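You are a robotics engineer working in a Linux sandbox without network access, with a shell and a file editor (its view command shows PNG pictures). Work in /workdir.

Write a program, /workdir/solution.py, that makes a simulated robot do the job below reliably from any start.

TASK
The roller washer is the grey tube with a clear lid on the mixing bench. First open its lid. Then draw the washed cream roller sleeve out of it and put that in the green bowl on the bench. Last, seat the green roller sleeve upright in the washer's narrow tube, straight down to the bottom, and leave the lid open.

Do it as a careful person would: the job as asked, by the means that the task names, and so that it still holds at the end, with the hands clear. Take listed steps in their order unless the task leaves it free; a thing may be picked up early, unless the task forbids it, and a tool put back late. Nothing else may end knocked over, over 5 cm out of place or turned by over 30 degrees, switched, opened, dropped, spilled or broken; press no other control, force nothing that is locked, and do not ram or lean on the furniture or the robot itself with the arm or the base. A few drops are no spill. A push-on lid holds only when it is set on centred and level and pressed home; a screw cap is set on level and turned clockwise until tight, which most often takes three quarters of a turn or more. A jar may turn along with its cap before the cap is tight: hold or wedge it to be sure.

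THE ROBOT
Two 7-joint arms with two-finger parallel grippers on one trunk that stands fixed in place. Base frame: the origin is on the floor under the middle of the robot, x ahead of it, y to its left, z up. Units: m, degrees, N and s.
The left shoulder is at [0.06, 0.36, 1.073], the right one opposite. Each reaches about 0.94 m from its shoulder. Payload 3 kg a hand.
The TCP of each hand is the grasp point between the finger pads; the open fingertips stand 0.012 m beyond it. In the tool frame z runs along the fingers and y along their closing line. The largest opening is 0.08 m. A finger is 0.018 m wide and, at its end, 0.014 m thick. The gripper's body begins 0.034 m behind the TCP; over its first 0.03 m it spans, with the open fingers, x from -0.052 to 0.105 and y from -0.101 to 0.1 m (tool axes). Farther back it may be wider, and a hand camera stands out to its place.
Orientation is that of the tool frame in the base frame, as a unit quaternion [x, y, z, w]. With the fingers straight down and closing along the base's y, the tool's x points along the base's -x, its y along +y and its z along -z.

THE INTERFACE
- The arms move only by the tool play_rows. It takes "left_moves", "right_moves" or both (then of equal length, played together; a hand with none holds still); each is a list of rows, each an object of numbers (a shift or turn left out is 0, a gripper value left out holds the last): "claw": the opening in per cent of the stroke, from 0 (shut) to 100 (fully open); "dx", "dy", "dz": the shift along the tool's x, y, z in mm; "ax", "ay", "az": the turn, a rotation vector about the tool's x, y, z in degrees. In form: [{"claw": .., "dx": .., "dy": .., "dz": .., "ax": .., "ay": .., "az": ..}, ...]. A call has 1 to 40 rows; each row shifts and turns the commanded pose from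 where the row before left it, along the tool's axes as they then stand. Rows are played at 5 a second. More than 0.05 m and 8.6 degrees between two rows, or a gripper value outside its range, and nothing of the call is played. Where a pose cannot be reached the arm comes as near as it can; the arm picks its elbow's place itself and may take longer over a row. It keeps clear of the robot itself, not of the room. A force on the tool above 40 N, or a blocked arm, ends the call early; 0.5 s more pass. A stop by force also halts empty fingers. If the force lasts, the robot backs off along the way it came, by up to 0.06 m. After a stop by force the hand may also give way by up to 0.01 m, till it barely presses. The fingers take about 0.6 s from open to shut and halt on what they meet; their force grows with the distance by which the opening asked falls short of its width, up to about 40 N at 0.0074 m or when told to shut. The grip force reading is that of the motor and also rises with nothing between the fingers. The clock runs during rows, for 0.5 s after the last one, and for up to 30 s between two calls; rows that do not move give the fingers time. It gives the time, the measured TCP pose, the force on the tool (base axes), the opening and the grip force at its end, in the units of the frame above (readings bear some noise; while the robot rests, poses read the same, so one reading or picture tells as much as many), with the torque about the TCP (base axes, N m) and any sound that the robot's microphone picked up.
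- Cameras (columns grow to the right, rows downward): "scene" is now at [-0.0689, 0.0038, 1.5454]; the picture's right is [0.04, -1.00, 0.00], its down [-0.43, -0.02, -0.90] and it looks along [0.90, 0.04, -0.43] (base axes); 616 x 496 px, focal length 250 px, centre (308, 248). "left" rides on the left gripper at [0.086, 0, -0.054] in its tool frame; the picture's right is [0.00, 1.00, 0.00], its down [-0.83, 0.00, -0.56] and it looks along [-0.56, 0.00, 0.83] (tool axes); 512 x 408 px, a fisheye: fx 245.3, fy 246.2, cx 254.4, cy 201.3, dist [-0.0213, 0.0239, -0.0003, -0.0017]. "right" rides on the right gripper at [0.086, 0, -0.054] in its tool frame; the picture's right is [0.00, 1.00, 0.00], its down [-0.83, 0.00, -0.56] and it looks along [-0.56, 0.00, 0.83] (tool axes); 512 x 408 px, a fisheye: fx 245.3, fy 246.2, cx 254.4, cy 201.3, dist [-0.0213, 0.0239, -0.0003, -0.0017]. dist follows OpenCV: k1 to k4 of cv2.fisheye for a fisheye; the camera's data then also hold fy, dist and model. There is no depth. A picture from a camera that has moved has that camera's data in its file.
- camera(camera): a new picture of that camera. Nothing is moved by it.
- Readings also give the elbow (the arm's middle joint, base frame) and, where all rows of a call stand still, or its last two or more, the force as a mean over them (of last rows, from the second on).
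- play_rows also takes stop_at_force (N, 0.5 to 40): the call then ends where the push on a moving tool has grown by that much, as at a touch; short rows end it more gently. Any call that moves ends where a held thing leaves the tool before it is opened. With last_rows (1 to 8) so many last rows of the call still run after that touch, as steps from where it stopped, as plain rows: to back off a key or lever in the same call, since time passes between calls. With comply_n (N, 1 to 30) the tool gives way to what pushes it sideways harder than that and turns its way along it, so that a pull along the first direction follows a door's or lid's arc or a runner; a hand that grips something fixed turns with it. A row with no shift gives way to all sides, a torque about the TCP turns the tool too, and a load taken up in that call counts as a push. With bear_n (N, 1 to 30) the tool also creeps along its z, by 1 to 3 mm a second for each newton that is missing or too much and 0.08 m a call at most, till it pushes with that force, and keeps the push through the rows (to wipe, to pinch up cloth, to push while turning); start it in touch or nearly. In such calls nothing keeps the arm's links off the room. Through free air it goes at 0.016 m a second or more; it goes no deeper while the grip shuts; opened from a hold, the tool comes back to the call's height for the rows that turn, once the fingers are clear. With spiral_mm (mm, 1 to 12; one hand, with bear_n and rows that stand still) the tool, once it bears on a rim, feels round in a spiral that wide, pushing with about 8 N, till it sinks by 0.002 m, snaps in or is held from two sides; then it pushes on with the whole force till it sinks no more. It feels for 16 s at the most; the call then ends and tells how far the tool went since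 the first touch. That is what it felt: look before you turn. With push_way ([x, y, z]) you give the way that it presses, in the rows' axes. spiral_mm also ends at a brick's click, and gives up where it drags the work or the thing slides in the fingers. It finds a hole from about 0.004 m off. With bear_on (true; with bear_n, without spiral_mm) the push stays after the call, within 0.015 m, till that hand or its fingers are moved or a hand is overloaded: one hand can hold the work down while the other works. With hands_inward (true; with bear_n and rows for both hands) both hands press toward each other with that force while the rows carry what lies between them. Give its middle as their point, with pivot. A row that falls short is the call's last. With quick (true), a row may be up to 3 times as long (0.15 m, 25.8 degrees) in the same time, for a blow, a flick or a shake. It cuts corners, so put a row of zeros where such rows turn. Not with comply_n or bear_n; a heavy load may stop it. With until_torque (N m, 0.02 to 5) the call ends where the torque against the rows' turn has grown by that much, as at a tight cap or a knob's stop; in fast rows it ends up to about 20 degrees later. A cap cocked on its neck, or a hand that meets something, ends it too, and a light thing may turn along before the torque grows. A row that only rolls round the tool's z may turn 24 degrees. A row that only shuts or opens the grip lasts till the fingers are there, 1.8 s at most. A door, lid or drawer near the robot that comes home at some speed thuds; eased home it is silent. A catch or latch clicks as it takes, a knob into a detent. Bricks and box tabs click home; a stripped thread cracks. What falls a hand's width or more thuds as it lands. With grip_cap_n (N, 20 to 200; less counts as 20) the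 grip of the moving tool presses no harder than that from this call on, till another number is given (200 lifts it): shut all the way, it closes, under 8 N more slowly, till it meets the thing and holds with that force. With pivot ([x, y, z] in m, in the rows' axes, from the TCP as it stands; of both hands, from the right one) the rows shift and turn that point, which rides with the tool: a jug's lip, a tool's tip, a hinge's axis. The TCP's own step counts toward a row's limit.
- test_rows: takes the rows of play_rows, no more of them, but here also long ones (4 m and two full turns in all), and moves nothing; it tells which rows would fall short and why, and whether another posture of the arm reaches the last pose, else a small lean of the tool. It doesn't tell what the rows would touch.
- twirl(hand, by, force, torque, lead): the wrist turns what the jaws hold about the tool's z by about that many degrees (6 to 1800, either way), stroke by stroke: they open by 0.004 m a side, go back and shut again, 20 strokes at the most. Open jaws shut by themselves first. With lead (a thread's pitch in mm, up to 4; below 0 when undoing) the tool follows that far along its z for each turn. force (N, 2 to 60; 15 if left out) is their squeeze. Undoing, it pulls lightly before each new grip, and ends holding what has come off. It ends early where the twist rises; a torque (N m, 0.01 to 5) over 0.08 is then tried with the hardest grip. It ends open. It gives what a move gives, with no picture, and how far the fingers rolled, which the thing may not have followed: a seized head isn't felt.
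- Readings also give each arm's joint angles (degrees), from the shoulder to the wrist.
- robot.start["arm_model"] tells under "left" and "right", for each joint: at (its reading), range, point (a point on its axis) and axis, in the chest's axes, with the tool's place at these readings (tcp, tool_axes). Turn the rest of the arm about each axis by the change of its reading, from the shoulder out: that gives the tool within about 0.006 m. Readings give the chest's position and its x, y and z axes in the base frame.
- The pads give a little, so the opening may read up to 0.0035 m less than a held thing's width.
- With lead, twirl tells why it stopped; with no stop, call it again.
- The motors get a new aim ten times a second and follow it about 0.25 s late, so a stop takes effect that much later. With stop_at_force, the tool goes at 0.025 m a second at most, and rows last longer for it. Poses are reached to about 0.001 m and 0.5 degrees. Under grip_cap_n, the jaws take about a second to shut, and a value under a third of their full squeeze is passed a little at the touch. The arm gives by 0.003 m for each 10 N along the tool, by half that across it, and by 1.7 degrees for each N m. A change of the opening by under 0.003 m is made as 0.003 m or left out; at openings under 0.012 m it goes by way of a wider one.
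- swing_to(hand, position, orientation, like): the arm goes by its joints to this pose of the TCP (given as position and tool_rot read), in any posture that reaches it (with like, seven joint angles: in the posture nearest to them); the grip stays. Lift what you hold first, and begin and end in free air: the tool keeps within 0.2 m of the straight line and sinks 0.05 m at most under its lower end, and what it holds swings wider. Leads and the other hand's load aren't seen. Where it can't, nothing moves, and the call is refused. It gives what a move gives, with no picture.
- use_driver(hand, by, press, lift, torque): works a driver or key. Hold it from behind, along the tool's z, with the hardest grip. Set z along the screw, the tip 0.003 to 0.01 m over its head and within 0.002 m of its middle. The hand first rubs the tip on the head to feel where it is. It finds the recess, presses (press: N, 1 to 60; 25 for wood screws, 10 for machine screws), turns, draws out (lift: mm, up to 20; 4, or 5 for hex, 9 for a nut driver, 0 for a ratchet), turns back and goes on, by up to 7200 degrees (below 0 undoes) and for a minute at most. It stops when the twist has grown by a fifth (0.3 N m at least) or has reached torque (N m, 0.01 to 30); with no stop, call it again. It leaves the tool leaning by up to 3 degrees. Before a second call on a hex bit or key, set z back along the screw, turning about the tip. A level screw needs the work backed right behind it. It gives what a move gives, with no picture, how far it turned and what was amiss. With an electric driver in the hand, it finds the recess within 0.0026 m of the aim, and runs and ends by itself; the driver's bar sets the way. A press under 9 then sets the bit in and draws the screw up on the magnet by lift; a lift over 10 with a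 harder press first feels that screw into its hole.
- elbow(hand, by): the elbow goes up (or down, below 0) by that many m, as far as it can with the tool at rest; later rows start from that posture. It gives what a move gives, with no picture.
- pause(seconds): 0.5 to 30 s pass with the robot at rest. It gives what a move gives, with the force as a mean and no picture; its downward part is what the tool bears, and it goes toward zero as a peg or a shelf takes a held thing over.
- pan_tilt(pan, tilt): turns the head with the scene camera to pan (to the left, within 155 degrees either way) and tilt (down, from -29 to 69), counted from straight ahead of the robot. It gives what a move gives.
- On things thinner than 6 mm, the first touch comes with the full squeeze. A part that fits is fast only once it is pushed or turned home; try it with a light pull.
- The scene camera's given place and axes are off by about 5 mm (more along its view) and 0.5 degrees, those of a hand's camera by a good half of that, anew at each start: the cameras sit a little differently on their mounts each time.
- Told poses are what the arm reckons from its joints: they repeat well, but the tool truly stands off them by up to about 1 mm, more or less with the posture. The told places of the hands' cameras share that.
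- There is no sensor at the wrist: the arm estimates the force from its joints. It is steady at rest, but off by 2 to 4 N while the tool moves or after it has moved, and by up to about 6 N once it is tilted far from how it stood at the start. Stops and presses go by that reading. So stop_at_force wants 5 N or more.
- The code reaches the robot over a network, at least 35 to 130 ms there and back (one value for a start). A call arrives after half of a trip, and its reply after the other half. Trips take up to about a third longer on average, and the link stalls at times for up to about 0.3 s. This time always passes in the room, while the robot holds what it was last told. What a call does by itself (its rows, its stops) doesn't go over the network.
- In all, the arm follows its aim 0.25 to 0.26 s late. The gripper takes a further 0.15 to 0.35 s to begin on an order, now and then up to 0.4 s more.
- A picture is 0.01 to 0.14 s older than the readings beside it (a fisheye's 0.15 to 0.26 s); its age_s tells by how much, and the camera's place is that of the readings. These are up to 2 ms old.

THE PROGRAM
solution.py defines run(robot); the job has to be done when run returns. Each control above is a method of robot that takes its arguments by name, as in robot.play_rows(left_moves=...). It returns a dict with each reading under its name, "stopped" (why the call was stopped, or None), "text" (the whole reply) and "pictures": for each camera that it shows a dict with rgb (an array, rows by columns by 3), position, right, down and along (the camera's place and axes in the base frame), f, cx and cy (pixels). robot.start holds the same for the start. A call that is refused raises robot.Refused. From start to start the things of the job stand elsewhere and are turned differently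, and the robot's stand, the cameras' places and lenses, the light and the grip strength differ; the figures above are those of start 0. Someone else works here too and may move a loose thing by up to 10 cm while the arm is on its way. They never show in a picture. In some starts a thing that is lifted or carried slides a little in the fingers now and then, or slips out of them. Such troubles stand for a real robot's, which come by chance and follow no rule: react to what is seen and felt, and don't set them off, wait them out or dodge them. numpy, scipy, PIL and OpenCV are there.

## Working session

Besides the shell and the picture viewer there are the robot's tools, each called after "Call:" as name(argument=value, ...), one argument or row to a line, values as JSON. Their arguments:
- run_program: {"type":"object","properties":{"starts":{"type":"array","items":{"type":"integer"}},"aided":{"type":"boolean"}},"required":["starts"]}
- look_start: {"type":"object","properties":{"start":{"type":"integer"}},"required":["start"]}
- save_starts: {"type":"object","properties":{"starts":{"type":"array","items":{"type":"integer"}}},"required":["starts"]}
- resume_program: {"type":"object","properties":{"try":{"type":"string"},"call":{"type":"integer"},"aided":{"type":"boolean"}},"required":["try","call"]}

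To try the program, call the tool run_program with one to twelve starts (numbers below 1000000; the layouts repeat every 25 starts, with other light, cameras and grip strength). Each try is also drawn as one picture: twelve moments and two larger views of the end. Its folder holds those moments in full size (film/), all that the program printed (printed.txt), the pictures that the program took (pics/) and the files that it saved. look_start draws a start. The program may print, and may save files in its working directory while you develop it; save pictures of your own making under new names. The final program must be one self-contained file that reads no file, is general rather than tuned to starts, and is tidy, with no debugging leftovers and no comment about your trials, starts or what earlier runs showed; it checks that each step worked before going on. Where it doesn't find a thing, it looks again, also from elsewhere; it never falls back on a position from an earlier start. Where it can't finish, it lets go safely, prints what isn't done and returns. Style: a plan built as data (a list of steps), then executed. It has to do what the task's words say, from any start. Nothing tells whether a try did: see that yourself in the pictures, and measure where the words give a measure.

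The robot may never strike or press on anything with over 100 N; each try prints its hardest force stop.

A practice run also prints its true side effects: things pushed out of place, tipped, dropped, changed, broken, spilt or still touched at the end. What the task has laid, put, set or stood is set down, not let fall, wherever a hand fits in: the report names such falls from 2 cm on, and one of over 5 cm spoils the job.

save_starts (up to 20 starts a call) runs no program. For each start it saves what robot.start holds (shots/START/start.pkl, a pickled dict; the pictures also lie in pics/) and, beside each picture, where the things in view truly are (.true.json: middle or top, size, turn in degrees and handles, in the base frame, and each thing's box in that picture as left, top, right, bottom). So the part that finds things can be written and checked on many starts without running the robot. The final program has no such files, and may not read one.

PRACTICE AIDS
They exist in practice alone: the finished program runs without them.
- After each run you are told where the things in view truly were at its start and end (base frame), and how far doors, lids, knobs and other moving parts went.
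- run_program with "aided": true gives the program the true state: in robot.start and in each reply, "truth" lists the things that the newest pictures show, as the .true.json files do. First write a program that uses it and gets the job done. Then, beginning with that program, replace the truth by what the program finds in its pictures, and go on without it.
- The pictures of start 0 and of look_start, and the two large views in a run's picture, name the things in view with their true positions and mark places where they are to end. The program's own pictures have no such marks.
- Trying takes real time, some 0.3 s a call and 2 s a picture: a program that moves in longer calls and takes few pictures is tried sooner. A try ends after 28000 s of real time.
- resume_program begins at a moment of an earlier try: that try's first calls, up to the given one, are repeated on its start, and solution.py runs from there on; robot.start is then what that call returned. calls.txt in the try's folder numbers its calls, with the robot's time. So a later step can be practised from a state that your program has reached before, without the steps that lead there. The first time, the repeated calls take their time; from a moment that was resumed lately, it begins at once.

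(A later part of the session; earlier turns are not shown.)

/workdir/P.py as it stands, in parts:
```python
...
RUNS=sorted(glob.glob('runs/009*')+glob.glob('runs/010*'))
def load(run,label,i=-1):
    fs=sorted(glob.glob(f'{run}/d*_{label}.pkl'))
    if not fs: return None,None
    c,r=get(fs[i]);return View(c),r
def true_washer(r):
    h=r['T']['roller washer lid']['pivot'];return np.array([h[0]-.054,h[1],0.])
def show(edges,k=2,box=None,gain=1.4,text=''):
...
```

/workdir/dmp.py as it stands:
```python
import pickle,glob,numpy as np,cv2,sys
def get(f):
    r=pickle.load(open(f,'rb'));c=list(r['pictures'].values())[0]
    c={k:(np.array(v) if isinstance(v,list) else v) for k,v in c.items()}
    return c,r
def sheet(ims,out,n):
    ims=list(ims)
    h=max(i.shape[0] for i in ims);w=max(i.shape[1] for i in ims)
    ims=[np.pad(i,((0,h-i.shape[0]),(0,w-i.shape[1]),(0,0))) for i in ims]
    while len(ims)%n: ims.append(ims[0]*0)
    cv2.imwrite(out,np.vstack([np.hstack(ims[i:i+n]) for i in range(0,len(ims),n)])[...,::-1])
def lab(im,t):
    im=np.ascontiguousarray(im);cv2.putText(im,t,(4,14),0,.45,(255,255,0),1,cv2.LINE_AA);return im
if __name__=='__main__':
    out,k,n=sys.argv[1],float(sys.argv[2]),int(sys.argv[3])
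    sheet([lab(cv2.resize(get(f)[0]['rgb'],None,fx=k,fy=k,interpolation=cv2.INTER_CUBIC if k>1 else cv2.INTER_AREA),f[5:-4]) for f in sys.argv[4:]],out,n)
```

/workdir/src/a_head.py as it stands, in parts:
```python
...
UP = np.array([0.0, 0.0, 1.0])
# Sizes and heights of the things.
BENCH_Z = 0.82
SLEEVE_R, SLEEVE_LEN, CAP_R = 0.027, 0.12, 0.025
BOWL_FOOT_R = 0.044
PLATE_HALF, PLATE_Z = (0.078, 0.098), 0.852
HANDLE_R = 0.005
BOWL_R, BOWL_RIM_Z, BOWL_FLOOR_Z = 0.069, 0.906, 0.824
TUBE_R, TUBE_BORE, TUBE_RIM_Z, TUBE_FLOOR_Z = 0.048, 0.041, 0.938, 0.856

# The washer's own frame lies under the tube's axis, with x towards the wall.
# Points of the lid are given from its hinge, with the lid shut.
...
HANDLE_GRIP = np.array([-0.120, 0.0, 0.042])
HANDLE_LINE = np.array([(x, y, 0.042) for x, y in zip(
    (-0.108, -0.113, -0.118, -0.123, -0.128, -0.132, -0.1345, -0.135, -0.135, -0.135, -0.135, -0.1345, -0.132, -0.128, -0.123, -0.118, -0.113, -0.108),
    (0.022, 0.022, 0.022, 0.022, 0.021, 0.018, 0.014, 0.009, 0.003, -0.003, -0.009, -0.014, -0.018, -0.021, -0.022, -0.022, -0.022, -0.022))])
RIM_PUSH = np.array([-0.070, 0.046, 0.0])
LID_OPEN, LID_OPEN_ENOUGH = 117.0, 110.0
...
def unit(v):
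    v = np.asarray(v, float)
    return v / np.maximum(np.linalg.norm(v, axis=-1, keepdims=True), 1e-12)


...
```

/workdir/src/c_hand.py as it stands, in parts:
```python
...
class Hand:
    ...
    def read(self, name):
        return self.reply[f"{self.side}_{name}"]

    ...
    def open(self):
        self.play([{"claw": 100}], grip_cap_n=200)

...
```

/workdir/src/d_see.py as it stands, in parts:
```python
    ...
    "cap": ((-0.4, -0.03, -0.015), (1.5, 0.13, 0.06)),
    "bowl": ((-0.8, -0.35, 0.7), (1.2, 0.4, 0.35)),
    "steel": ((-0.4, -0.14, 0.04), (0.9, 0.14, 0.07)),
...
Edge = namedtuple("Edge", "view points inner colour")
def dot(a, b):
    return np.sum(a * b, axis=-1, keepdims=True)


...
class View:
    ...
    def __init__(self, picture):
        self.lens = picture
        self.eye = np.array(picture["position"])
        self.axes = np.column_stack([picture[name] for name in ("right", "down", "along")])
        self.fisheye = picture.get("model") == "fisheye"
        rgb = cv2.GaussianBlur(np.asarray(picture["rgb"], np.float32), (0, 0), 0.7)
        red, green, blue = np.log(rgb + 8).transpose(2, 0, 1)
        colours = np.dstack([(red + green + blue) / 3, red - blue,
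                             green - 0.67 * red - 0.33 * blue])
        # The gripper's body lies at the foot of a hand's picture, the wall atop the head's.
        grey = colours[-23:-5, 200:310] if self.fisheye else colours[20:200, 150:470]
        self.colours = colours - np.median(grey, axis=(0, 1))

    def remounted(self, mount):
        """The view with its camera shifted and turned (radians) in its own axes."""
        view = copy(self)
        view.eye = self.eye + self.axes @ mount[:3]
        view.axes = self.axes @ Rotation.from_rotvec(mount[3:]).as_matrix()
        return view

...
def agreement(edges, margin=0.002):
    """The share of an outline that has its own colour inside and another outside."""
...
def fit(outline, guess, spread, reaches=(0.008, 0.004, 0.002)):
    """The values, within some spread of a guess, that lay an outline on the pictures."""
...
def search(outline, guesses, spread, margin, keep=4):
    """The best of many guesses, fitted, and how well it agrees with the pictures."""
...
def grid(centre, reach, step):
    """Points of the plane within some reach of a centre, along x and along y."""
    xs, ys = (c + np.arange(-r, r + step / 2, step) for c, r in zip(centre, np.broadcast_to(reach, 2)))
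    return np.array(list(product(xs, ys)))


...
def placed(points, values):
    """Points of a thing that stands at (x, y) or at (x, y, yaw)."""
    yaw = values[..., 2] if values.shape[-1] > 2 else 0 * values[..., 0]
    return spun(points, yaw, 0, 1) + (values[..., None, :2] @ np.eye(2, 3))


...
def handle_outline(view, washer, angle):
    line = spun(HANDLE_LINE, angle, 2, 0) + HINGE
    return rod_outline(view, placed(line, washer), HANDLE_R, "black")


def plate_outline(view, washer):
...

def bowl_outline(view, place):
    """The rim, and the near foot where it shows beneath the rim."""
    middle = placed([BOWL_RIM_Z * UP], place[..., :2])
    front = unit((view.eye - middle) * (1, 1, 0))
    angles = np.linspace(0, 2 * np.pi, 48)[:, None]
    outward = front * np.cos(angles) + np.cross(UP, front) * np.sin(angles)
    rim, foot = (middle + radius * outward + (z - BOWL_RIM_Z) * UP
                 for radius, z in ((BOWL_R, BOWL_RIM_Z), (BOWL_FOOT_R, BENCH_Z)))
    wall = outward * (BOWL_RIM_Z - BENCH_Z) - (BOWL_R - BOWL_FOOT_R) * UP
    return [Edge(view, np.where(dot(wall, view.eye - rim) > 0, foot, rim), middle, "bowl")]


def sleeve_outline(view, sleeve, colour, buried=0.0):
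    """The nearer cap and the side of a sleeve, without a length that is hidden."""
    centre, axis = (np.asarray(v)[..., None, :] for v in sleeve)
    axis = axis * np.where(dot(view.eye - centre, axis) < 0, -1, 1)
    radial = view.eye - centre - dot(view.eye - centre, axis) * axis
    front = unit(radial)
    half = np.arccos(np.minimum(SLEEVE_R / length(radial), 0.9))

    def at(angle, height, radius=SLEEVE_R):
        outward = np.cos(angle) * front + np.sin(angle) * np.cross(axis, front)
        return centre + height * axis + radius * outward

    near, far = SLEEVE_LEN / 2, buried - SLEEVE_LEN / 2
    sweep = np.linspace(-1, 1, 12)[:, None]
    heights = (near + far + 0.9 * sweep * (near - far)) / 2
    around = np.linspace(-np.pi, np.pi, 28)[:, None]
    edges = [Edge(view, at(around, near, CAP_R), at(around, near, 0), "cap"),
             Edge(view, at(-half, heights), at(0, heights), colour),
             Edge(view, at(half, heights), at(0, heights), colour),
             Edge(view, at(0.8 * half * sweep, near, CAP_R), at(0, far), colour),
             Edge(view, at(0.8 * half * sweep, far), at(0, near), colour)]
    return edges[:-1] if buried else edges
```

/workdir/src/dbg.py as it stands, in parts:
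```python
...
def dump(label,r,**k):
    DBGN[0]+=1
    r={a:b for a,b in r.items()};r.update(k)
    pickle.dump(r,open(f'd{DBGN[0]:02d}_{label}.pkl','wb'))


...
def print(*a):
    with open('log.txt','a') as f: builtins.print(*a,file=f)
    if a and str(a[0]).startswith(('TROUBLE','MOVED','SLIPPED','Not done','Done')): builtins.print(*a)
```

View /workdir/v/a.png

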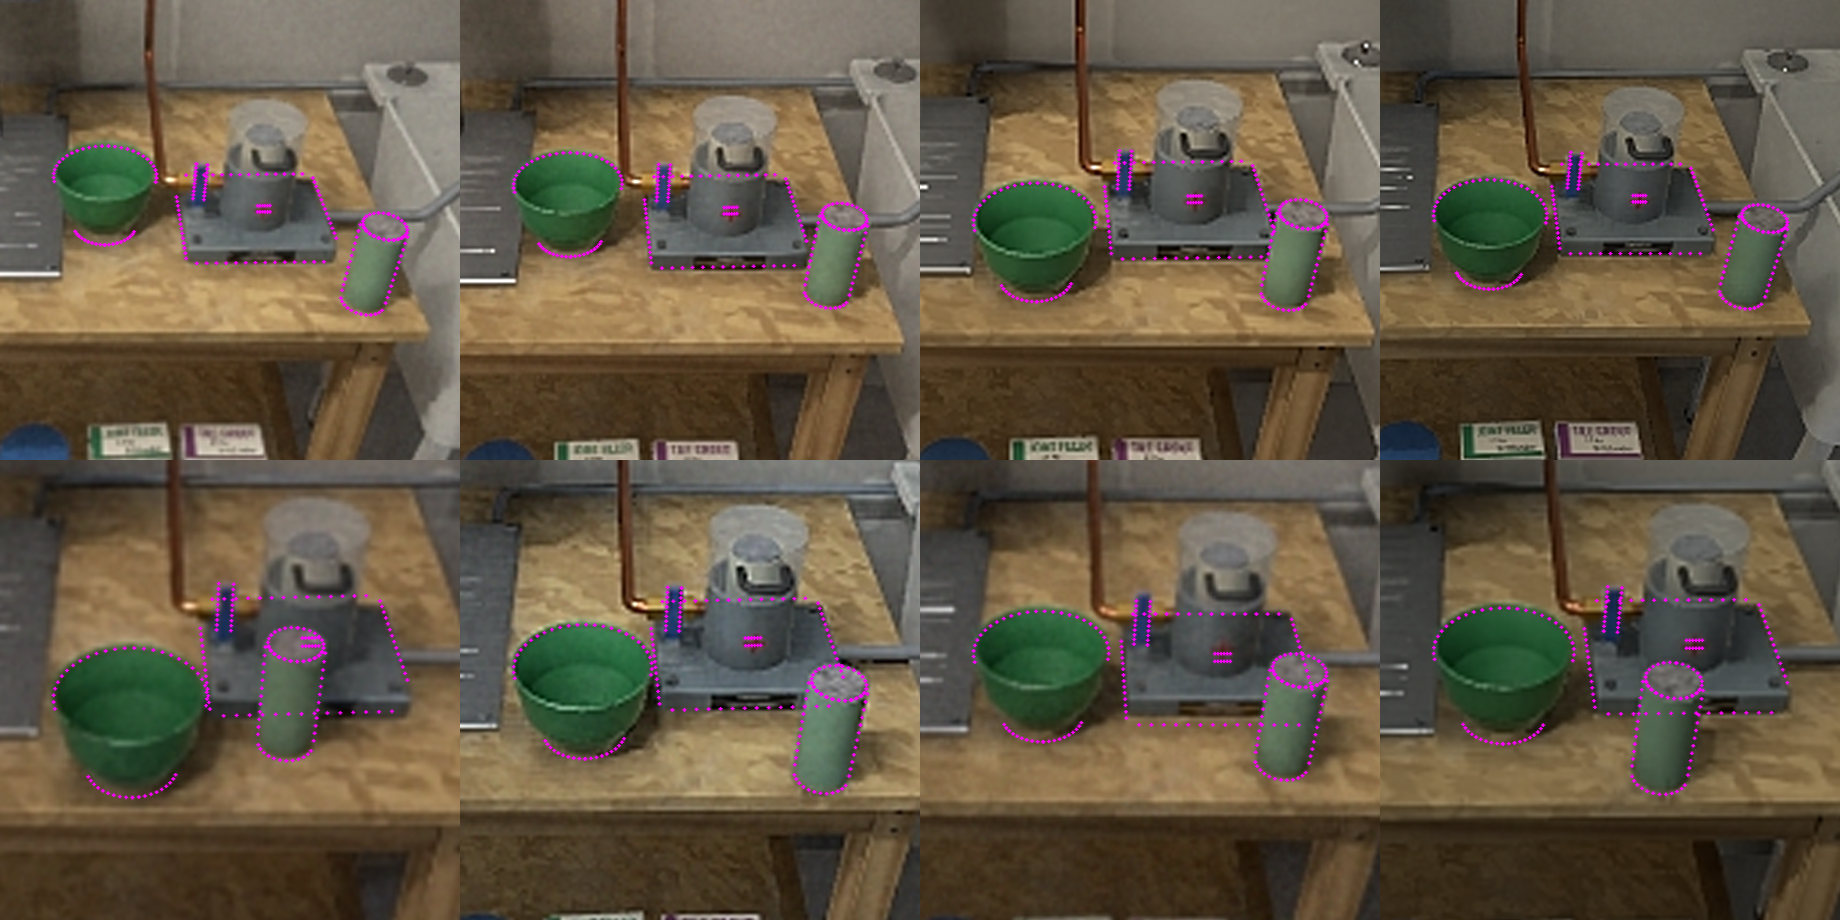

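```bash
cd /workdir && cat > p2.py <<'E'
import P
from P import *
def uline(w,bar,z,rc):
    a=np.radians(np.linspace(0,90,5))
    half=[(x,w) for x in np.linspace(-.108,bar+rc,5)[:-1]]+[(bar+rc-rc*np.sin(t),w-rc+rc*np.cos(t)) for t in a]+[(bar,(w-rc)/3)]
    return np.array([(x,y,z) for x,y in half]+[(x,-y,z) for x,y in half[::-1]])
out=[];M={}
for run in RUNS:
    V=[load(run,l) for l in('w1','w2','w3')]
    if V[1][0] is None: continue
    W=true_washer(V[1][1]);V=[v for v,r in V]
    def outline(q):
        P.PLATE_HALF=q[6:8];P.PLATE_Z=q[8];P.HANDLE_LINE=uline(*q[9:13]);P.HANDLE_R=q[13]
        return [e for v in V for u in [v.remounted(q[:6])] for e in plate_outline(u,W)+handle_outline(u,W,np.array(0.))]
    q=fit(outline,[0]*6+[.078,.098,.852,.022,-.135,.042,.012,.005],[.003]*3+[.005]*3+[.01]*8,(.006,.004,.002,.002))
    out.append(q);print(run[-2:],q*1000,'%.2f'%agreement(outline(q)))
print(np.mean(out,0)*1000,np.std(out,0)*1000)
E
python p2.py
```

```text
25 [   0.3   -0.1    0.2    0.3    4.6   -0.    74.3   95.3  861.7   22.  -132.3   40.    11.7    4.7] 0.65
26 [  -2.9    0.5    1.    -1.5    2.7    0.4   77.2   98.8  856.8   22.3 -134.8   41.1   12.6    4.6] 0.60
27 [   2.1   -1.6   -0.3    2.3   -4.2   -0.9   77.8   97.   856.7   21.6 -133.2   47.4   12.1    4.3] 0.62
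28 [   4.1    0.2    0.9    0.1    2.3    1.4   77.8   96.5  855.7   22.3 -135.2   39.5   12.1    4.5] 0.65
29 [   5.1   -1.2    0.4    1.8   -0.8    1.2   76.4   95.3  856.7   21.3 -133.    42.8   11.6    4.3] 0.63
30 [  -0.2    0.8    1.4   -1.4   -2.7    1.4   75.2   93.6  864.3   22.2 -133.4   40.4   12.3    4.2] 0.62
32 [   0.5   -0.     1.1   -2.5   -2.    -0.4   76.4   95.1  858.9   21.8 -134.7   41.3   12.4    4.4] 0.56
34 [  -1.    -2.8    0.2    1.7    3.9    0.3   75.5   94.   861.5   21.6 -133.9   40.9   12.3    4.6] 0.65
36 [  -3.    -0.8    0.     0.6    3.5   -1.2   77.1   97.2  853.6   21.7 -134.2   38.9   12.3    4.4] 0.59
37 [  -1.8    1.3    1.6   -2.5   -0.1    2.1   76.1   96.7  861.7   22.5 -134.4   44.6   12.7    4.5] 0.60
38 [  -0.    -0.7    0.4   -0.2    4.1    0.4   77.9  101.2  852.7   22.8 -136.3   46.    12.4    5.1] 0.27
39 [   5.3    0.8    1.9   -1.5   -1.7    0.4   78.    96.7  857.5   22.2 -136.4   41.9   12.5    4.5] 0.66
31 [   0.9   -1.     0.2    1.2    2.4   -1.7   76.    95.9  859.5   22.3 -133.8   40.2   12.3    4.8] 0.65
40 [   0.9   -0.3    0.2    0.    -2.8    0.7   75.4   94.6  862.8   21.9 -133.7   43.3   12.2    4.5] 0.59
42 [   0.8   -0.9   -0.2    2.     0.3    0.5   75.    94.2  858.6   21.9 -133.4   37.6   12.3    4.3] 0.66
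43 [   2.6    1.3    1.1   -0.9    0.2    0.1   75.2   93.6  860.7   21.7 -133.5   39.5   12.6    4.1] 0.59
44 [   0.8   -0.6    0.7    0.2   -5.2    0.4   75.5   94.4  860.    21.9 -134.3   39.3   12.     4.6] 0.64
45 [   2.6    1.7    0.8   -1.7   -5.9   -3.4   76.    95.7  860.4   22.5 -133.9   38.7   12.7    4.6] 0.63
46 [   1.4    0.3    1.6   -1.9   -4.2   -1.6   78.    97.2  859.8   22.6 -136.3   44.2   13.1    4.7] 0.56
47 [  -2.4   -2.4    0.1    2.3   -0.3   -1.    78.2   97.2  854.9   22.2 -136.3   41.6   12.6    4.6] 0.63
48 [  -1.8    0.1    0.9   -0.4    3.4    1.4   75.9   95.3  861.5   21.8 -134.1   43.6   11.9    4.5] 0.67
49 [   0.8    2.2    1.7   -2.7    1.7    2.1   76.8   95.6  859.6   22.6 -135.7   40.6   12.1    4.7] 0.64
[   0.7   -0.1    0.7   -0.2   -0.     0.1   76.4   96.   858.9   22.1 -134.4   41.5   12.3    4.5] [2.3 1.2 0.6 1.6 3.2 1.3 1.1 1.7 2.9 0.4 1.2 2.4 0.3 0.2]
```

```bash
cd /workdir && python - <<'E'
import re
s=open('/workdir/src/a_head.py').read()
s=s.replace("PLATE_HALF, PLATE_Z = (0.078, 0.098), 0.852\nHANDLE_R = 0.005","PLATE_HALF, PLATE_Z = (0.0765, 0.096), 0.859\nHANDLE_R = 0.0045")
i=s.index("HANDLE_LINE =");j=s.index("RIM_PUSH =")
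s=s[:i]+'''HANDLE_HALF = [(-0.108, 0.022), (-0.112, 0.022), (-0.116, 0.022), (-0.12, 0.022), (-0.124, 0.022),
               (-0.128, 0.0205), (-0.1315, 0.018), (-0.134, 0.0135), (-0.1345, 0.009), (-0.1345, 0.003)]
HANDLE_LINE = np.array([(x, side * y, 0.042) for side in (1, -1) for x, y in HANDLE_HALF[::side]])
'''+s[j:]
open('/workdir/src/a_head.py','w').write(s)
E
cat > p3.py <<'E'
from P import *
M={};ims=[]
rng=np.random.default_rng(0)
for run in RUNS:
    V=[load(run,l) for l in('w1','w2','w3')]
    if V[1][0] is None: continue
    W=true_washer(V[1][1]);V=[v for v,r in V];t=time.time()
    w0=W+rng.uniform(-1,1,3)*(.025,.025,4)
    shut=np.array(0.)
    G=np.array([(*p,w0[2]+d) for p in grid(w0[:2],.04,.005) for d in(-4,0,4)])
    w1,s1=search(lambda q:plate_outline(V[0],q)+handle_outline(V[0],q,shut),G,(.01,.01,4),.005)
    def outline(q): return [e for v in V for u in [v.remounted(q[3:])] for e in plate_outline(u,q[:3])+handle_outline(u,q[:3],shut)]
    q=fit(outline,[*w1]+[0]*6,[.01,.01,4]+[.004]*3+[.008]*3,(.012,.008,.004,.002))
    M[run]=q
    print(run[-2:],(w1-W)*(1000,1000,1),'%.2f'%s1,(q[:3]-W)*(1000,1000,1),q[3:]*1000,np.array([agreement(outline(q)[6*i:6*i+6]) for i in range(3)])*100,'%.1fs'%(time.time()-t))
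    if run[-2:] in('38','29'): ims+=[show(outline(q)[6*i:6*i+6],2.5) for i in range(3)]
pickle.dump(M,open('mounts.pkl','wb'));sheet(ims,'v/a.png',3)
E
python p3.py
```

```text
25 [ 1.9 -2.2 -0.5] 0.59 [ 1.9 -0.4 -0.3] [ 0.4  1.1 -0.9  3.1  4.3  1.5] [61.4 71.3 69.2] 0.9s
26 [-2.1 -0.7  0.4] 0.64 [-0.3 -2.1 -0.1] [-0.1  1.3  2.5  0.6 -3.3 -0.8] [64.1 71.5 67.6] 1.0s
27 [12.8 -0.1 -0.7] 0.58 [ 2.1  0.9 -0.1] [ 1.  -3.1  1.8  6.7 -2.5 -1.3] [57.  70.  71.1] 1.7s
28 [-2.1 -4.4  0. ] 0.56 [-1.   0.3  0.1] [3.8 1.5 0.3 1.8 3.2 1. ] [56.9 68.4 72.9] 1.5s
29 [ 3.6 -2.9  0.8] 0.52 [1.  1.1 0.2] [ 4.1 -1.4 -3.   1.4  2.  -1.5] [51.6 64.5 77.5] 1.3s
30 [-0.8  3.1  0.5] 0.54 [0.9 1.3 0.3] [-1.4  2.1  0.8  2.1 -0.2 -0.6] [54.5 66.1 71. ] 0.9s
32 [-1.4  3.5  0.1] 0.51 [-0.3  1.8 -0.1] [-1.5  0.  -0.5 -4.2 -0.3 -0.3] [50.2 67.8 67.1] 0.9s
34 [3.6 0.6 0.9] 0.56 [ 0.3 -0.3 -0.1] [-0.9 -2.6 -3.3  0.1  3.8  0.3] [56.5 65.7 67.7] 1.2s
36 [3.5 2.4 2.4] 0.54 [-0.6 -1.5 -0.2] [-1.2  0.9 -3.8  1.4 -0.1 -1.7] [57.7 65.9 70.2] 1.4s
37 [-1.   2.1 -0.5] 0.57 [1.  0.6 0.1] [-2.4 -0.   6.5 -2.6  1.6  2. ] [55.  67.1 64.1] 1.0s
38 [ 0.2 -3.2 -1.2] 0.63 [-0.5 -1.6 -0.6] [-0.  -2.3  7.6  0.1  2.6  1.7] [65.5 10.1  8.6] 1.0s
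39 [-3.4 -4.   0.3] 0.63 [-1.6  0.6  0.2] [ 5.   0.5  3.4 -2.6 -1.1 -1.6] [58.9 67.7 74.9] 0.8s
31 [ 1.6 -2.3 -0.4] 0.57 [ 0.7 -0.7 -0.4] [1.3 0.5 0.8 6.  0.8 0.5] [57.6 68.2 71.1] 0.9s
40 [1.7 2.5 0.7] 0.59 [1.1 1.4 0.2] [-0.8 -0.7  1.2  0.2  0.4  0.4] [57.2 68.3 67.7] 0.9s
42 [1.4 0.3 0.8] 0.49 [0.3 0.3 0. ] [ 0.5  1.3 -5.   4.   1.4  1. ] [53.4 65.6 72.8] 1.1s
43 [ 3.5 -0.4 -0.5] 0.54 [ 0.5  1.4 -0.2] [ 0.4  2.5 -2.9 -0.4  4.7  1. ] [56.3 60.2 71.8] 1.0s
44 [0.4 3.7 1.5] 0.53 [-0.3  1.1  0.1] [-0.3  0.5 -2.  -0.1 -3.6 -0.5] [50.8 69.1 70.8] 1.0s
45 [-2.7 -0.3  0. ] 0.57 [ 0.4 -0.1 -0.6] [ 2.5  3.7  1.3  3.4 -6.7 -0.4] [57.9 68.3 66.4] 1.0s
46 [-2.2  0.9 -0.9] 0.63 [-0.9  0.9 -0.3] [-0.1 -0.5  7.4 -1.1 -2.  -0.3] [60.7 66.8 51.1] 0.9s
47 [1.3 1.5 0.3] 0.59 [-1.5 -0.8  0. ] [-1.1 -2.4  0.8  1.4 -3.8 -0.9] [56.8 70.2 67.3] 1.0s
48 [ 0.8  0.2 -0.4] 0.63 [ 0.6 -0.1 -0. ] [-1.8 -0.7  1.3 -1.5  3.6  1.9] [60.7 70.3 70.6] 0.9s
49 [-5.3  0.3  0.3] 0.65 [-1.   1.1  0.1] [-0.8  2.4  3.7 -3.1  6.7  1.5] [61.8 67.5 67.4] 0.9s
```

View /workdir/v/a.png

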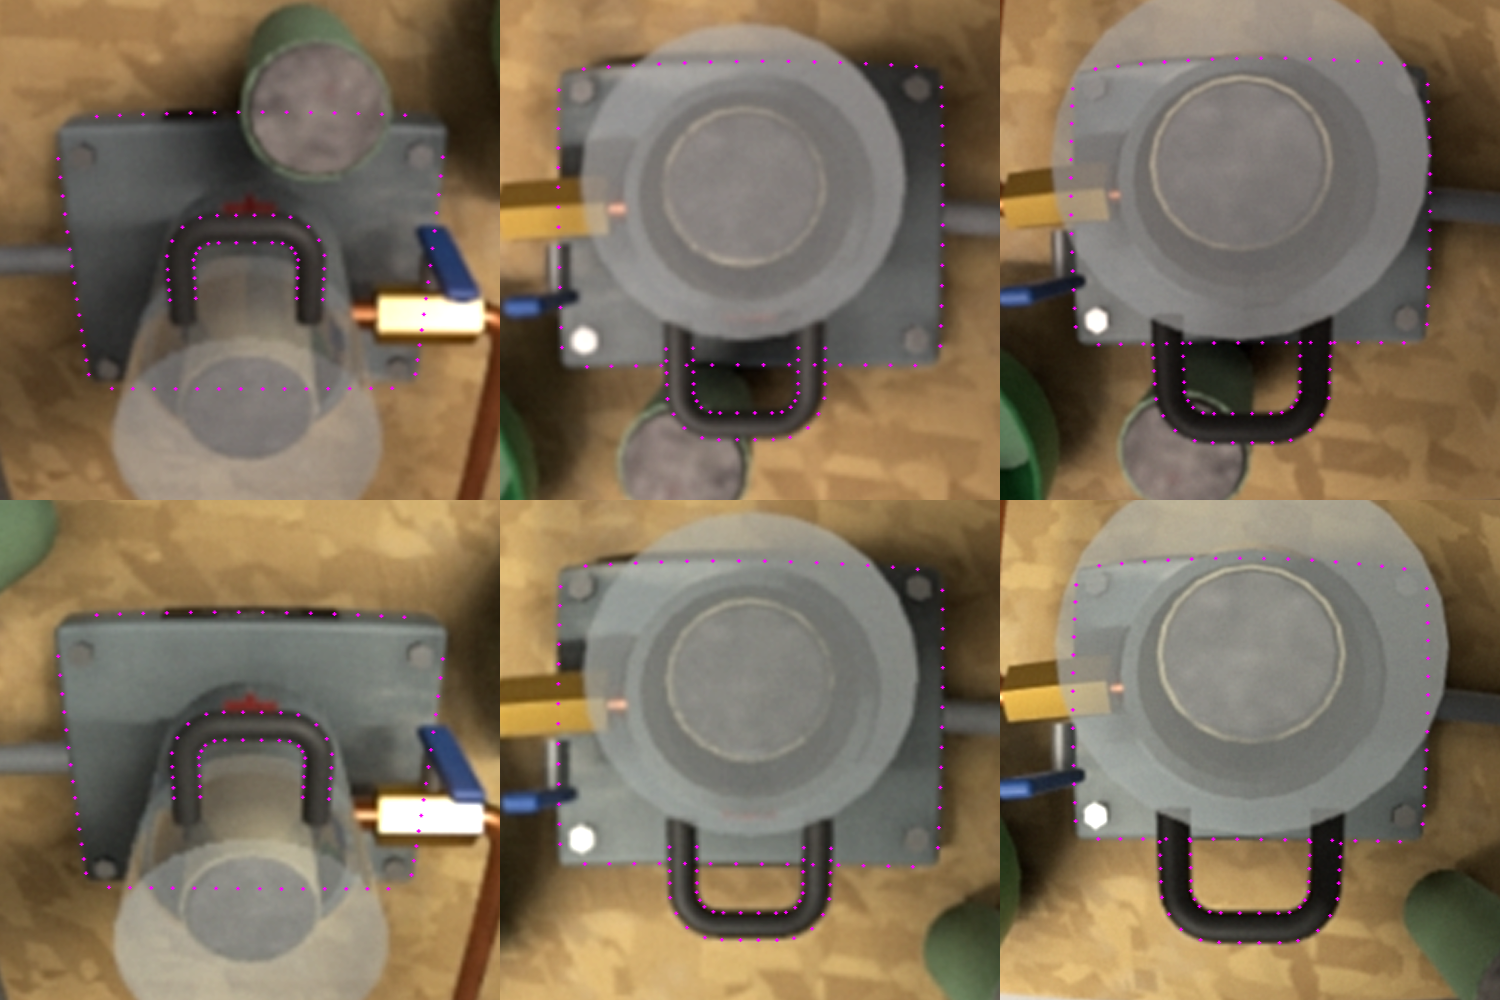

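```bash
cd /workdir && sed -i 's/colours\[-23:-5, 200:310\]/colours[-10:-2, 120:390]/' src/d_see.py && python p3.py | awk '{printf "%s ", $0; print ""}' | grep -E '^(38|46|37)' && cat >> P.py <<'E'
MOUNTS=pickle.load(open('mounts.pkl','rb'))
def loadm(run,label,i=-1):
    v,r=load(run,label,i)
    if v is None or run not in MOUNTS: return None,None
    return (v.remounted(MOUNTS[run][3:]) if v.fisheye else v),r
E
cat > p4.py <<'E'
from P import *
ims=[]
for run in RUNS:
    if run not in MOUNTS: continue
    W=MOUNTS[run][:3];o=[]
    for label,i in(('w3',0),('lid',0),('lid',1),('lid',2),('lidopen',0),('creamhigh',0),('greenhover',-1),('final',0),('final2',0)):
        v,r=loadm(run,label,i)
        if v is None: continue
        f=lambda q:handle_outline(v,W,q[...,0])
        G=np.arange(-4,125,1.)[:,None]
        a,s=search(f,G,(3,),.003,keep=2);T=r['T']['roller washer lid']['now']
        s2=agreement(f(G[abs(G[:,0]-T)>8])).max()
        o.append('%5.1f %2d/%2d'%(a[0]-T,100*s,100*s2))
        if run[-2:]=='44': ims.append(show(f(a),.75,box=(0,0,512,408),text=label))
    print(run[-2:],' |'.join(o))
sheet(ims,'v/a.png',5)
E
python p4.py
```

```text
37 [-0.8  2.1 -0.5] 0.57 [1.1 0.6 0.1] [-2.4  0.   6.4 -2.4  1.6  2.1] [53.9 67.5 66.3] 0.9s 
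38 [ 0.3 -3.2 -1.1] 0.58 [-0.3 -1.5 -0.5] [ 0.2 -2.1  9.2  1.5  2.   1.1] [57.5 67.6 63.2] 0.8s 
46 [-2.   1.  -0.7] 0.60 [-0.8  0.9 -0.3] [ 0.1 -0.4  7.9 -0.1 -2.8 -0.7] [55.8 70.4 68.6] 0.9s 
25   0.2 95/48 |  0.3 87/37 | -0.4 94/33 | -0.1 92/23 | -0.4 76/24 |-50.4 29/28 |-59.6 25/28 |-66.2 16/16 |-68.3 24/25
26   0.3 95/52 |  0.5 85/40 |  0.1 88/33 |  0.1 92/24 | -0.5 80/20 |-44.0 28/28 |-57.3 29/29 |-57.8 19/22 |-66.1 28/29
27   0.2 92/50 |  0.6 80/36 | -0.2 85/38 | -0.1 92/27 | -0.5 80/22 |-51.2 25/27 |-60.1 28/31 |-69.0 23/23 |-67.4 31/32
28   0.6 94/49 | -1.6 75/41 | -0.2 79/36 |  0.1 90/23 |  1.3 84/32 |-46.5 24/26 |-57.4 29/31 |-58.7 18/18 |-67.1 24/25
29   0.1 94/61 | -1.4 91/49 |  0.6 90/32 |  0.5 90/22 |  0.9 85/16 |  1.4 32/26 |-65.5 30/29
30   0.5 93/49 | -1.1 84/38 | -0.2 90/34 |  0.2 86/25 |  1.1 82/27 |-51.6 27/29 |-59.4 29/30 |-59.1 23/23 |-67.1 29/29
32  -0.6 88/51 | -0.8 75/39 |  0.2 84/35 |  0.1 83/28 |  0.5 73/31 |-55.2 23/24 |-85.3 31/33 |-64.8 20/18 |-66.8 29/29
34   0.3 91/56 | -0.4 89/43 |  0.4 91/35 |  0.2 92/23 |  0.4 77/17 |-47.5 32/27 |-87.8 28/32 |  1.1 24/21 |-65.4 29/29
36  -0.2 90/48 | -0.7 81/42 |  0.3 89/31 |  0.1 82/25 | -0.4 80/33 |  1.2 28/26 |  0.9 39/30 |-58.2 20/23 |-66.6 30/30
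37   0.8 94/61 |  1.3 93/38 | -0.4 98/28 | -0.5 96/19 |  0.1 65/24 |  0.3 37/25 |-58.3 27/28 |-59.3 18/18 |-66.8 28/28
38   0.7 88/53 |  0.0 84/36 | -0.0 89/32 | -0.1 90/33 |  1.5 83/31 |-55.9 20/19 |-73.8 26/28 |-59.3 18/20 |-67.0 28/27
39   0.8 95/51 | -1.7 83/39 |  1.0 73/29 |  0.4 91/23 |  1.6 81/16 |-49.9 26/27 |-56.9 30/30 |-58.6 19/21 |-66.3 27/28
31   0.5 94/56 | -0.5 91/53 |  0.1 91/37 |  0.3 93/20 | -0.3 71/20 |-46.7 27/29 |-58.2 30/32 |-58.5 18/21 |-66.8 28/28
40   0.1 89/46 |  0.6 79/37 | -0.9 77/45 | -0.8 80/32 | -0.1 77/28 |-43.3 19/21 |-93.0 32/33 |-68.9 23/23 |-67.1 29/29
42   0.1 93/47 |  0.2 85/48 | -0.3 87/34 |  0.3 86/21 |  1.1 83/16 |-47.5 32/34 |-57.7 29/29 |-69.0 16/19 |-66.6 27/28
43   0.3 92/46 | -1.9 76/46 | -0.3 77/32 | -0.2 89/23 | -1.4 72/20 |  0.9 25/25 |-72.0 27/28 |-58.9 21/20 |-66.8 27/26
44   0.3 92/52 | -1.6 89/48 |  0.8 86/36 |  0.2 87/20 |  1.2 82/17 |-49.0 29/29 |-58.4 30/30 |-58.5 16/20 |-67.1 29/29
45   0.5 94/50 |  0.4 84/39 | -0.0 91/34 | -0.1 89/29 | -1.5 67/37 |-50.3 27/28 |-59.2 30/31 |-60.8 22/21 |-68.7 25/26
46   0.9 93/58 |  1.9 88/46 |  0.1 93/32 | -0.0 93/34 | -0.1 74/18 |-44.4 20/22 |-58.5 30/29 |-59.9 21/21 |-67.7 29/29
47   0.7 93/52 | -0.0 84/34 |  0.6 88/29 |  0.3 92/27 |  0.6 77/22 |-54.9 24/29 |  0.5 34/31 | -1.4 20/19 |-66.4 28/28
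48   0.7 95/55 | -0.4 89/40 |  0.3 95/39 |  0.1 89/24 |  0.2 85/30 |-41.9 28/30 |-58.3 32/32 |-59.1 19/20 |-66.6 31/31
49   0.9 95/50 | -1.1 83/42 |  0.1 88/32 | -0.0 88/24 | -0.1 79/22 |-55.7 25/27 |-65.1 30/30 |-59.7 22/22 |-66.9 29/30
```

View /workdir/v/a.png

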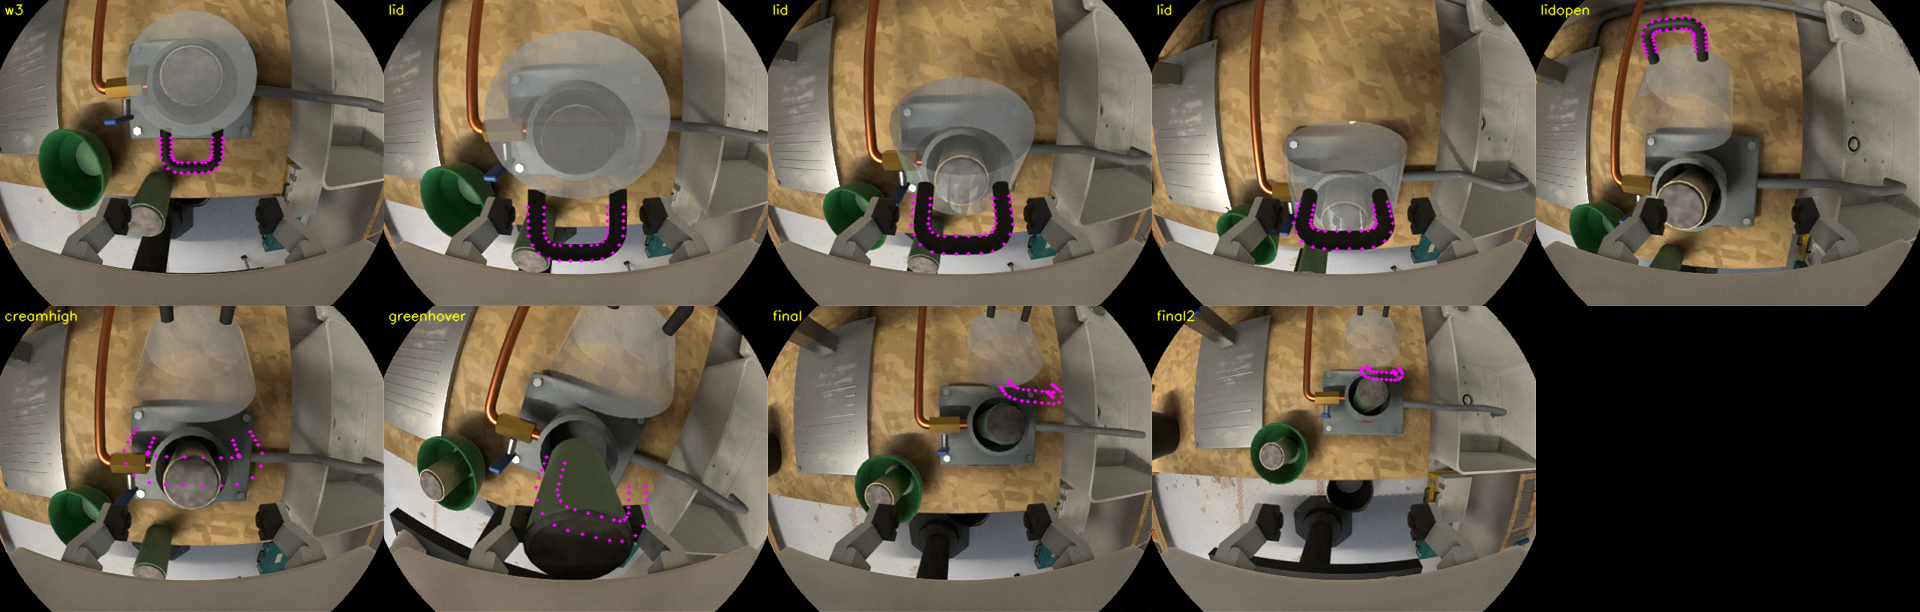

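```bash
cd /workdir && python - <<'E'
s=open('/workdir/src/d_see.py').read()
i=s.index("def bowl_outline");j=s.index("def sleeve_outline")
s=s[:i]+'''def bowl_outline(view, place):
    """All round, the lowest ring of the wall that shows, or else the rim."""
    middle = placed([BOWL_RIM_Z * UP], place)
    front = unit((view.eye - middle) * (1, 1, 0))
    angles = np.linspace(0, 2 * np.pi, 56)[:, None]
    outward = front * np.cos(angles) + np.cross(UP, front) * np.sin(angles)
    line = middle + BOWL_R * outward
    for (r_above, z_above), (r, z) in zip(BOWL_WALL, BOWL_WALL[1:]):
        lower = middle + r * outward + (z - BOWL_RIM_Z) * UP
        facing = outward * (z_above - z) - (r_above - r) * UP
        line = np.where(dot(facing, view.eye - lower) > 0, lower, line)
    return [Edge(view, line, middle, "bowl")]


'''+s[j:]
open('/workdir/src/d_see.py','w').write(s)
s=open('/workdir/src/a_head.py').read()
s=s.replace("BOWL_FOOT_R = 0.044\n","BOWL_WALL = [(BOWL_R, BOWL_RIM_Z), (0.065, 0.885), (0.059, 0.865), (0.05, 0.845), (0.036, 0.826)]\n")
open('/workdir/src/a_head.py','w').write(s)
E
cat > p5.py <<'E'
import P
from P import *
ims=[];out=[]
for run in RUNS:
    if run not in MOUNTS: continue
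    V=[loadm(run,l) for l in('w1','w2','w3','creamhigh','lidopen')]
    B=np.array(V[0][1]['T']['plaster bowl']['centre'][:2]);V=[v for v,r in V]
    vs,_=loadm(run,'scene')
    def o(q):
        P.BOWL_R=q[4];P.BOWL_WALL=list(zip(q[4:],(.906,.885,.865,.845,.826)))
        return [e for v in V for e in bowl_outline(v,q[:2])]+bowl_outline(vs,q[2:4])
    b,_=search(lambda q:bowl_outline(vs,q),grid(B,.04,.008),(.02,.02),.008)
    q=fit(o,[*B,*b,.069,.065,.059,.05,.036],[.003]*2+[.02]*2+[.003]*5,(.005,.003,.002))
    out.append(np.r_[q[:2]-B,q[4:]]*1000)
    if run[-2:] in('44','31'): ims+=[show([e],1.5) for e in o(q)]
print(np.mean(out,0),np.std(out,0));sheet(ims,'v/a.png',6)
E
python p5.py
```

```text
Traceback (most recent call last):
  File "/workdir/p5.py", line 1, in <module>
    import P
  File "/workdir/P.py", line 3, in <module>
    exec(''.join(open(f'/workdir/src/{n}.py').read() for n in('a_head','b_plan','d_see')))
    ~~~~^^^^^^^^^^^^^^^^^^^^^^^^^^^^^^^^^^^^^^^^^^^^^^^^^^^^^^^^^^^^^^^^^^^^^^^^^^^^^^^^^^
  File "<string>", line 22, in <module>
NameError: name 'BOWL_R' is not defined
```

View /workdir/v/a.png

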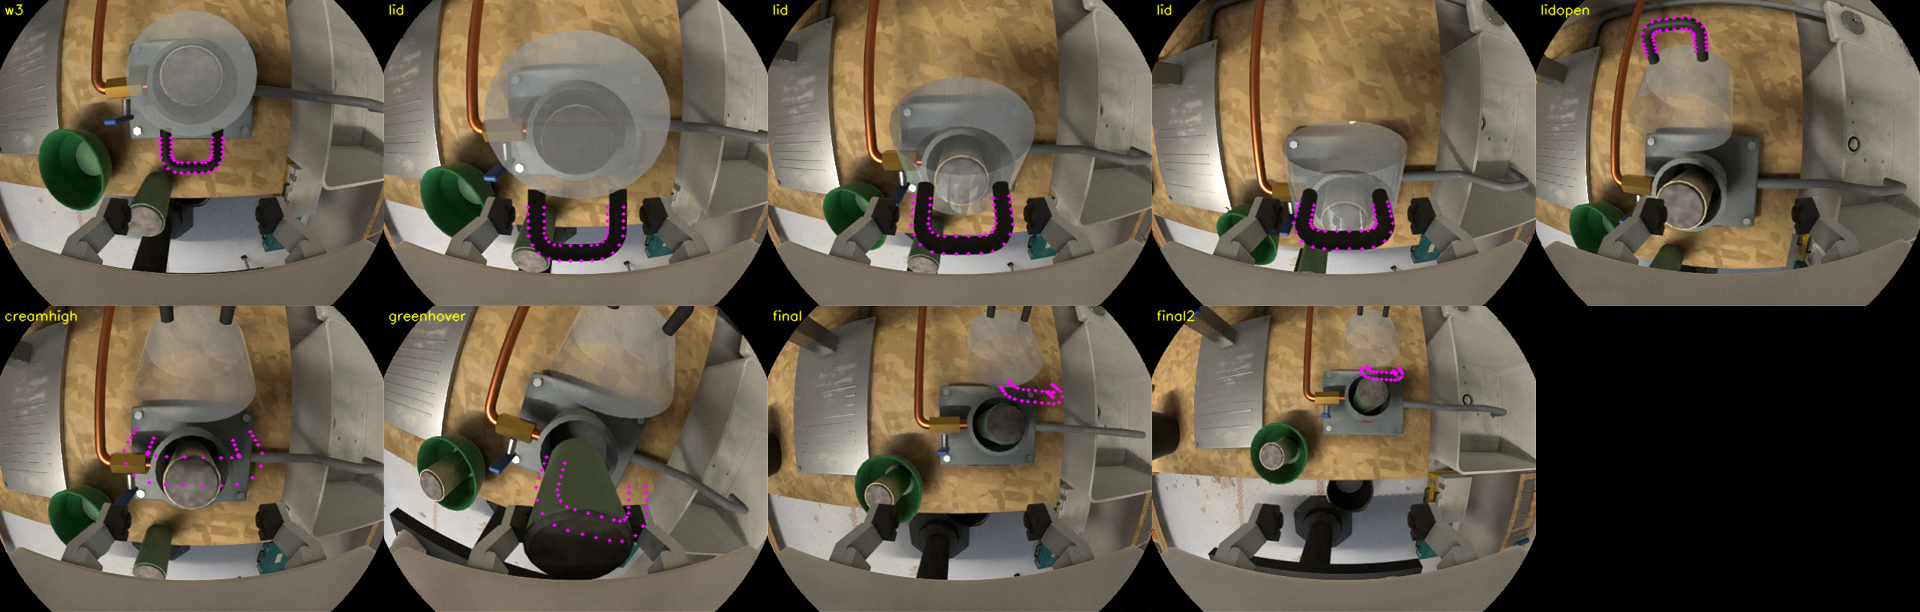

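```bash
cd /workdir && python - <<'E'
s=open('/workdir/src/a_head.py').read()
i=s.index("BENCH_Z = 0.82");j=s.index("# The washer's own frame")
s=s[:i]+'''BENCH_Z = 0.82
SLEEVE_R, SLEEVE_LEN, CAP_R = 0.027, 0.12, 0.025
BOWL_R, BOWL_RIM_Z, BOWL_FLOOR_Z = 0.069, 0.906, 0.824
BOWL_WALL = [(BOWL_R, BOWL_RIM_Z), (0.065, 0.885), (0.059, 0.865), (0.05, 0.845), (0.036, 0.826)]
TUBE_R, TUBE_BORE, TUBE_RIM_Z, TUBE_FLOOR_Z = 0.048, 0.041, 0.938, 0.856
PLATE_HALF, PLATE_Z = (0.0765, 0.096), 0.859
HANDLE_R = 0.0045

'''+s[j:]
open('/workdir/src/a_head.py','w').write(s)
E
python p5.py
```

```text
[ 1.6 -0.8 67.4 62.4 55.4 47.4 34.8] [1.2 1.1 0.3 0.5 0.9 1.7 0.8]
```

View /workdir/v/a.png

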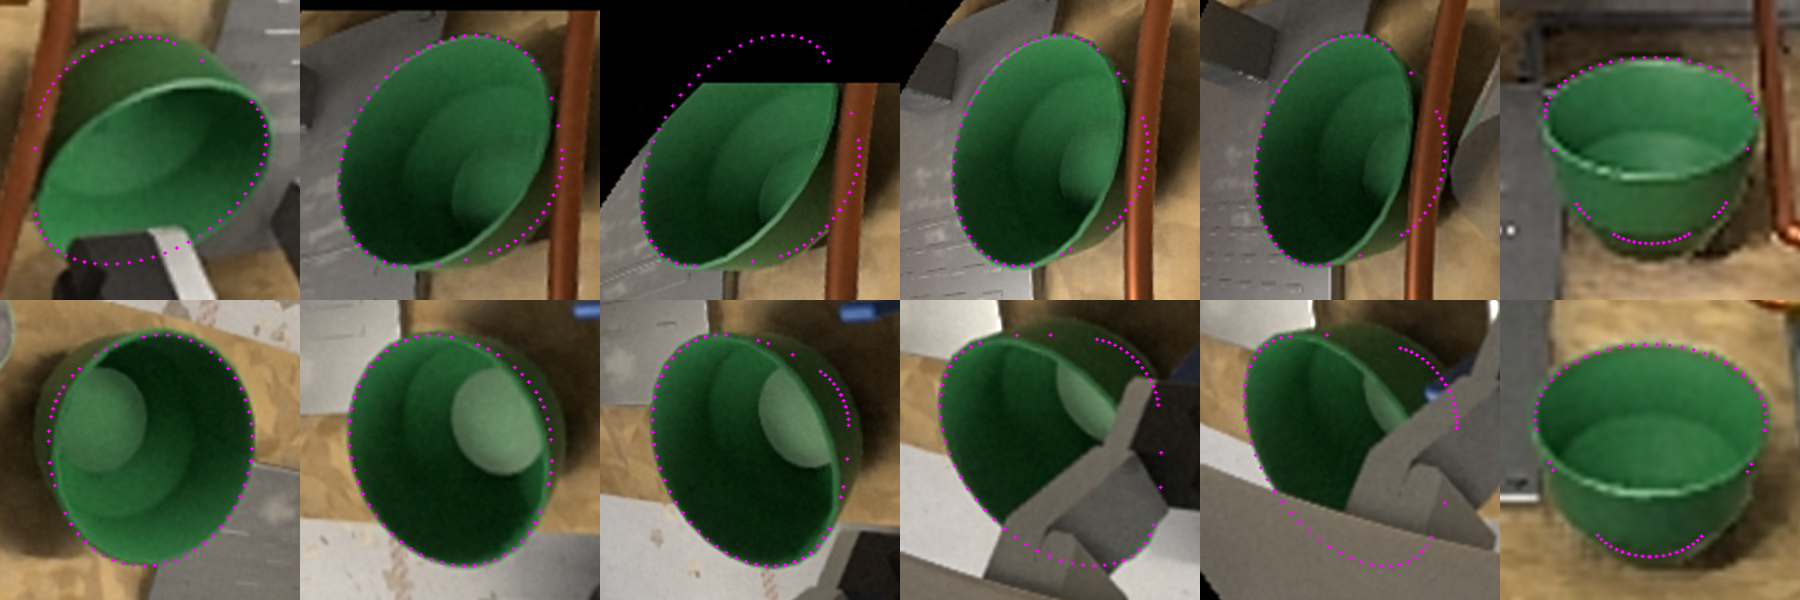

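```bash
cd /workdir && sed -i 's/"bowl": ((-0.8, -0.35, 0.7), (1.2, 0.4, 0.35))/"bowl": ((-0.9, -0.1, 0.6), (1.5, 0.75, 0.36))/' src/d_see.py && sed -i 's/(.906,.885,.865,.845,.826)/(.906,.88,.855,.838,.822)/; s/.069,.065,.059,.05,.036\]/.068,.064,.06,.049,.036]/' p5.py && python p5.py
```

```text
[ 1.7 -1.1 67.5 63.7 59.6 48.1 34.6] [1.1 1.1 0.4 0.3 0.4 1.2 0.5]
```

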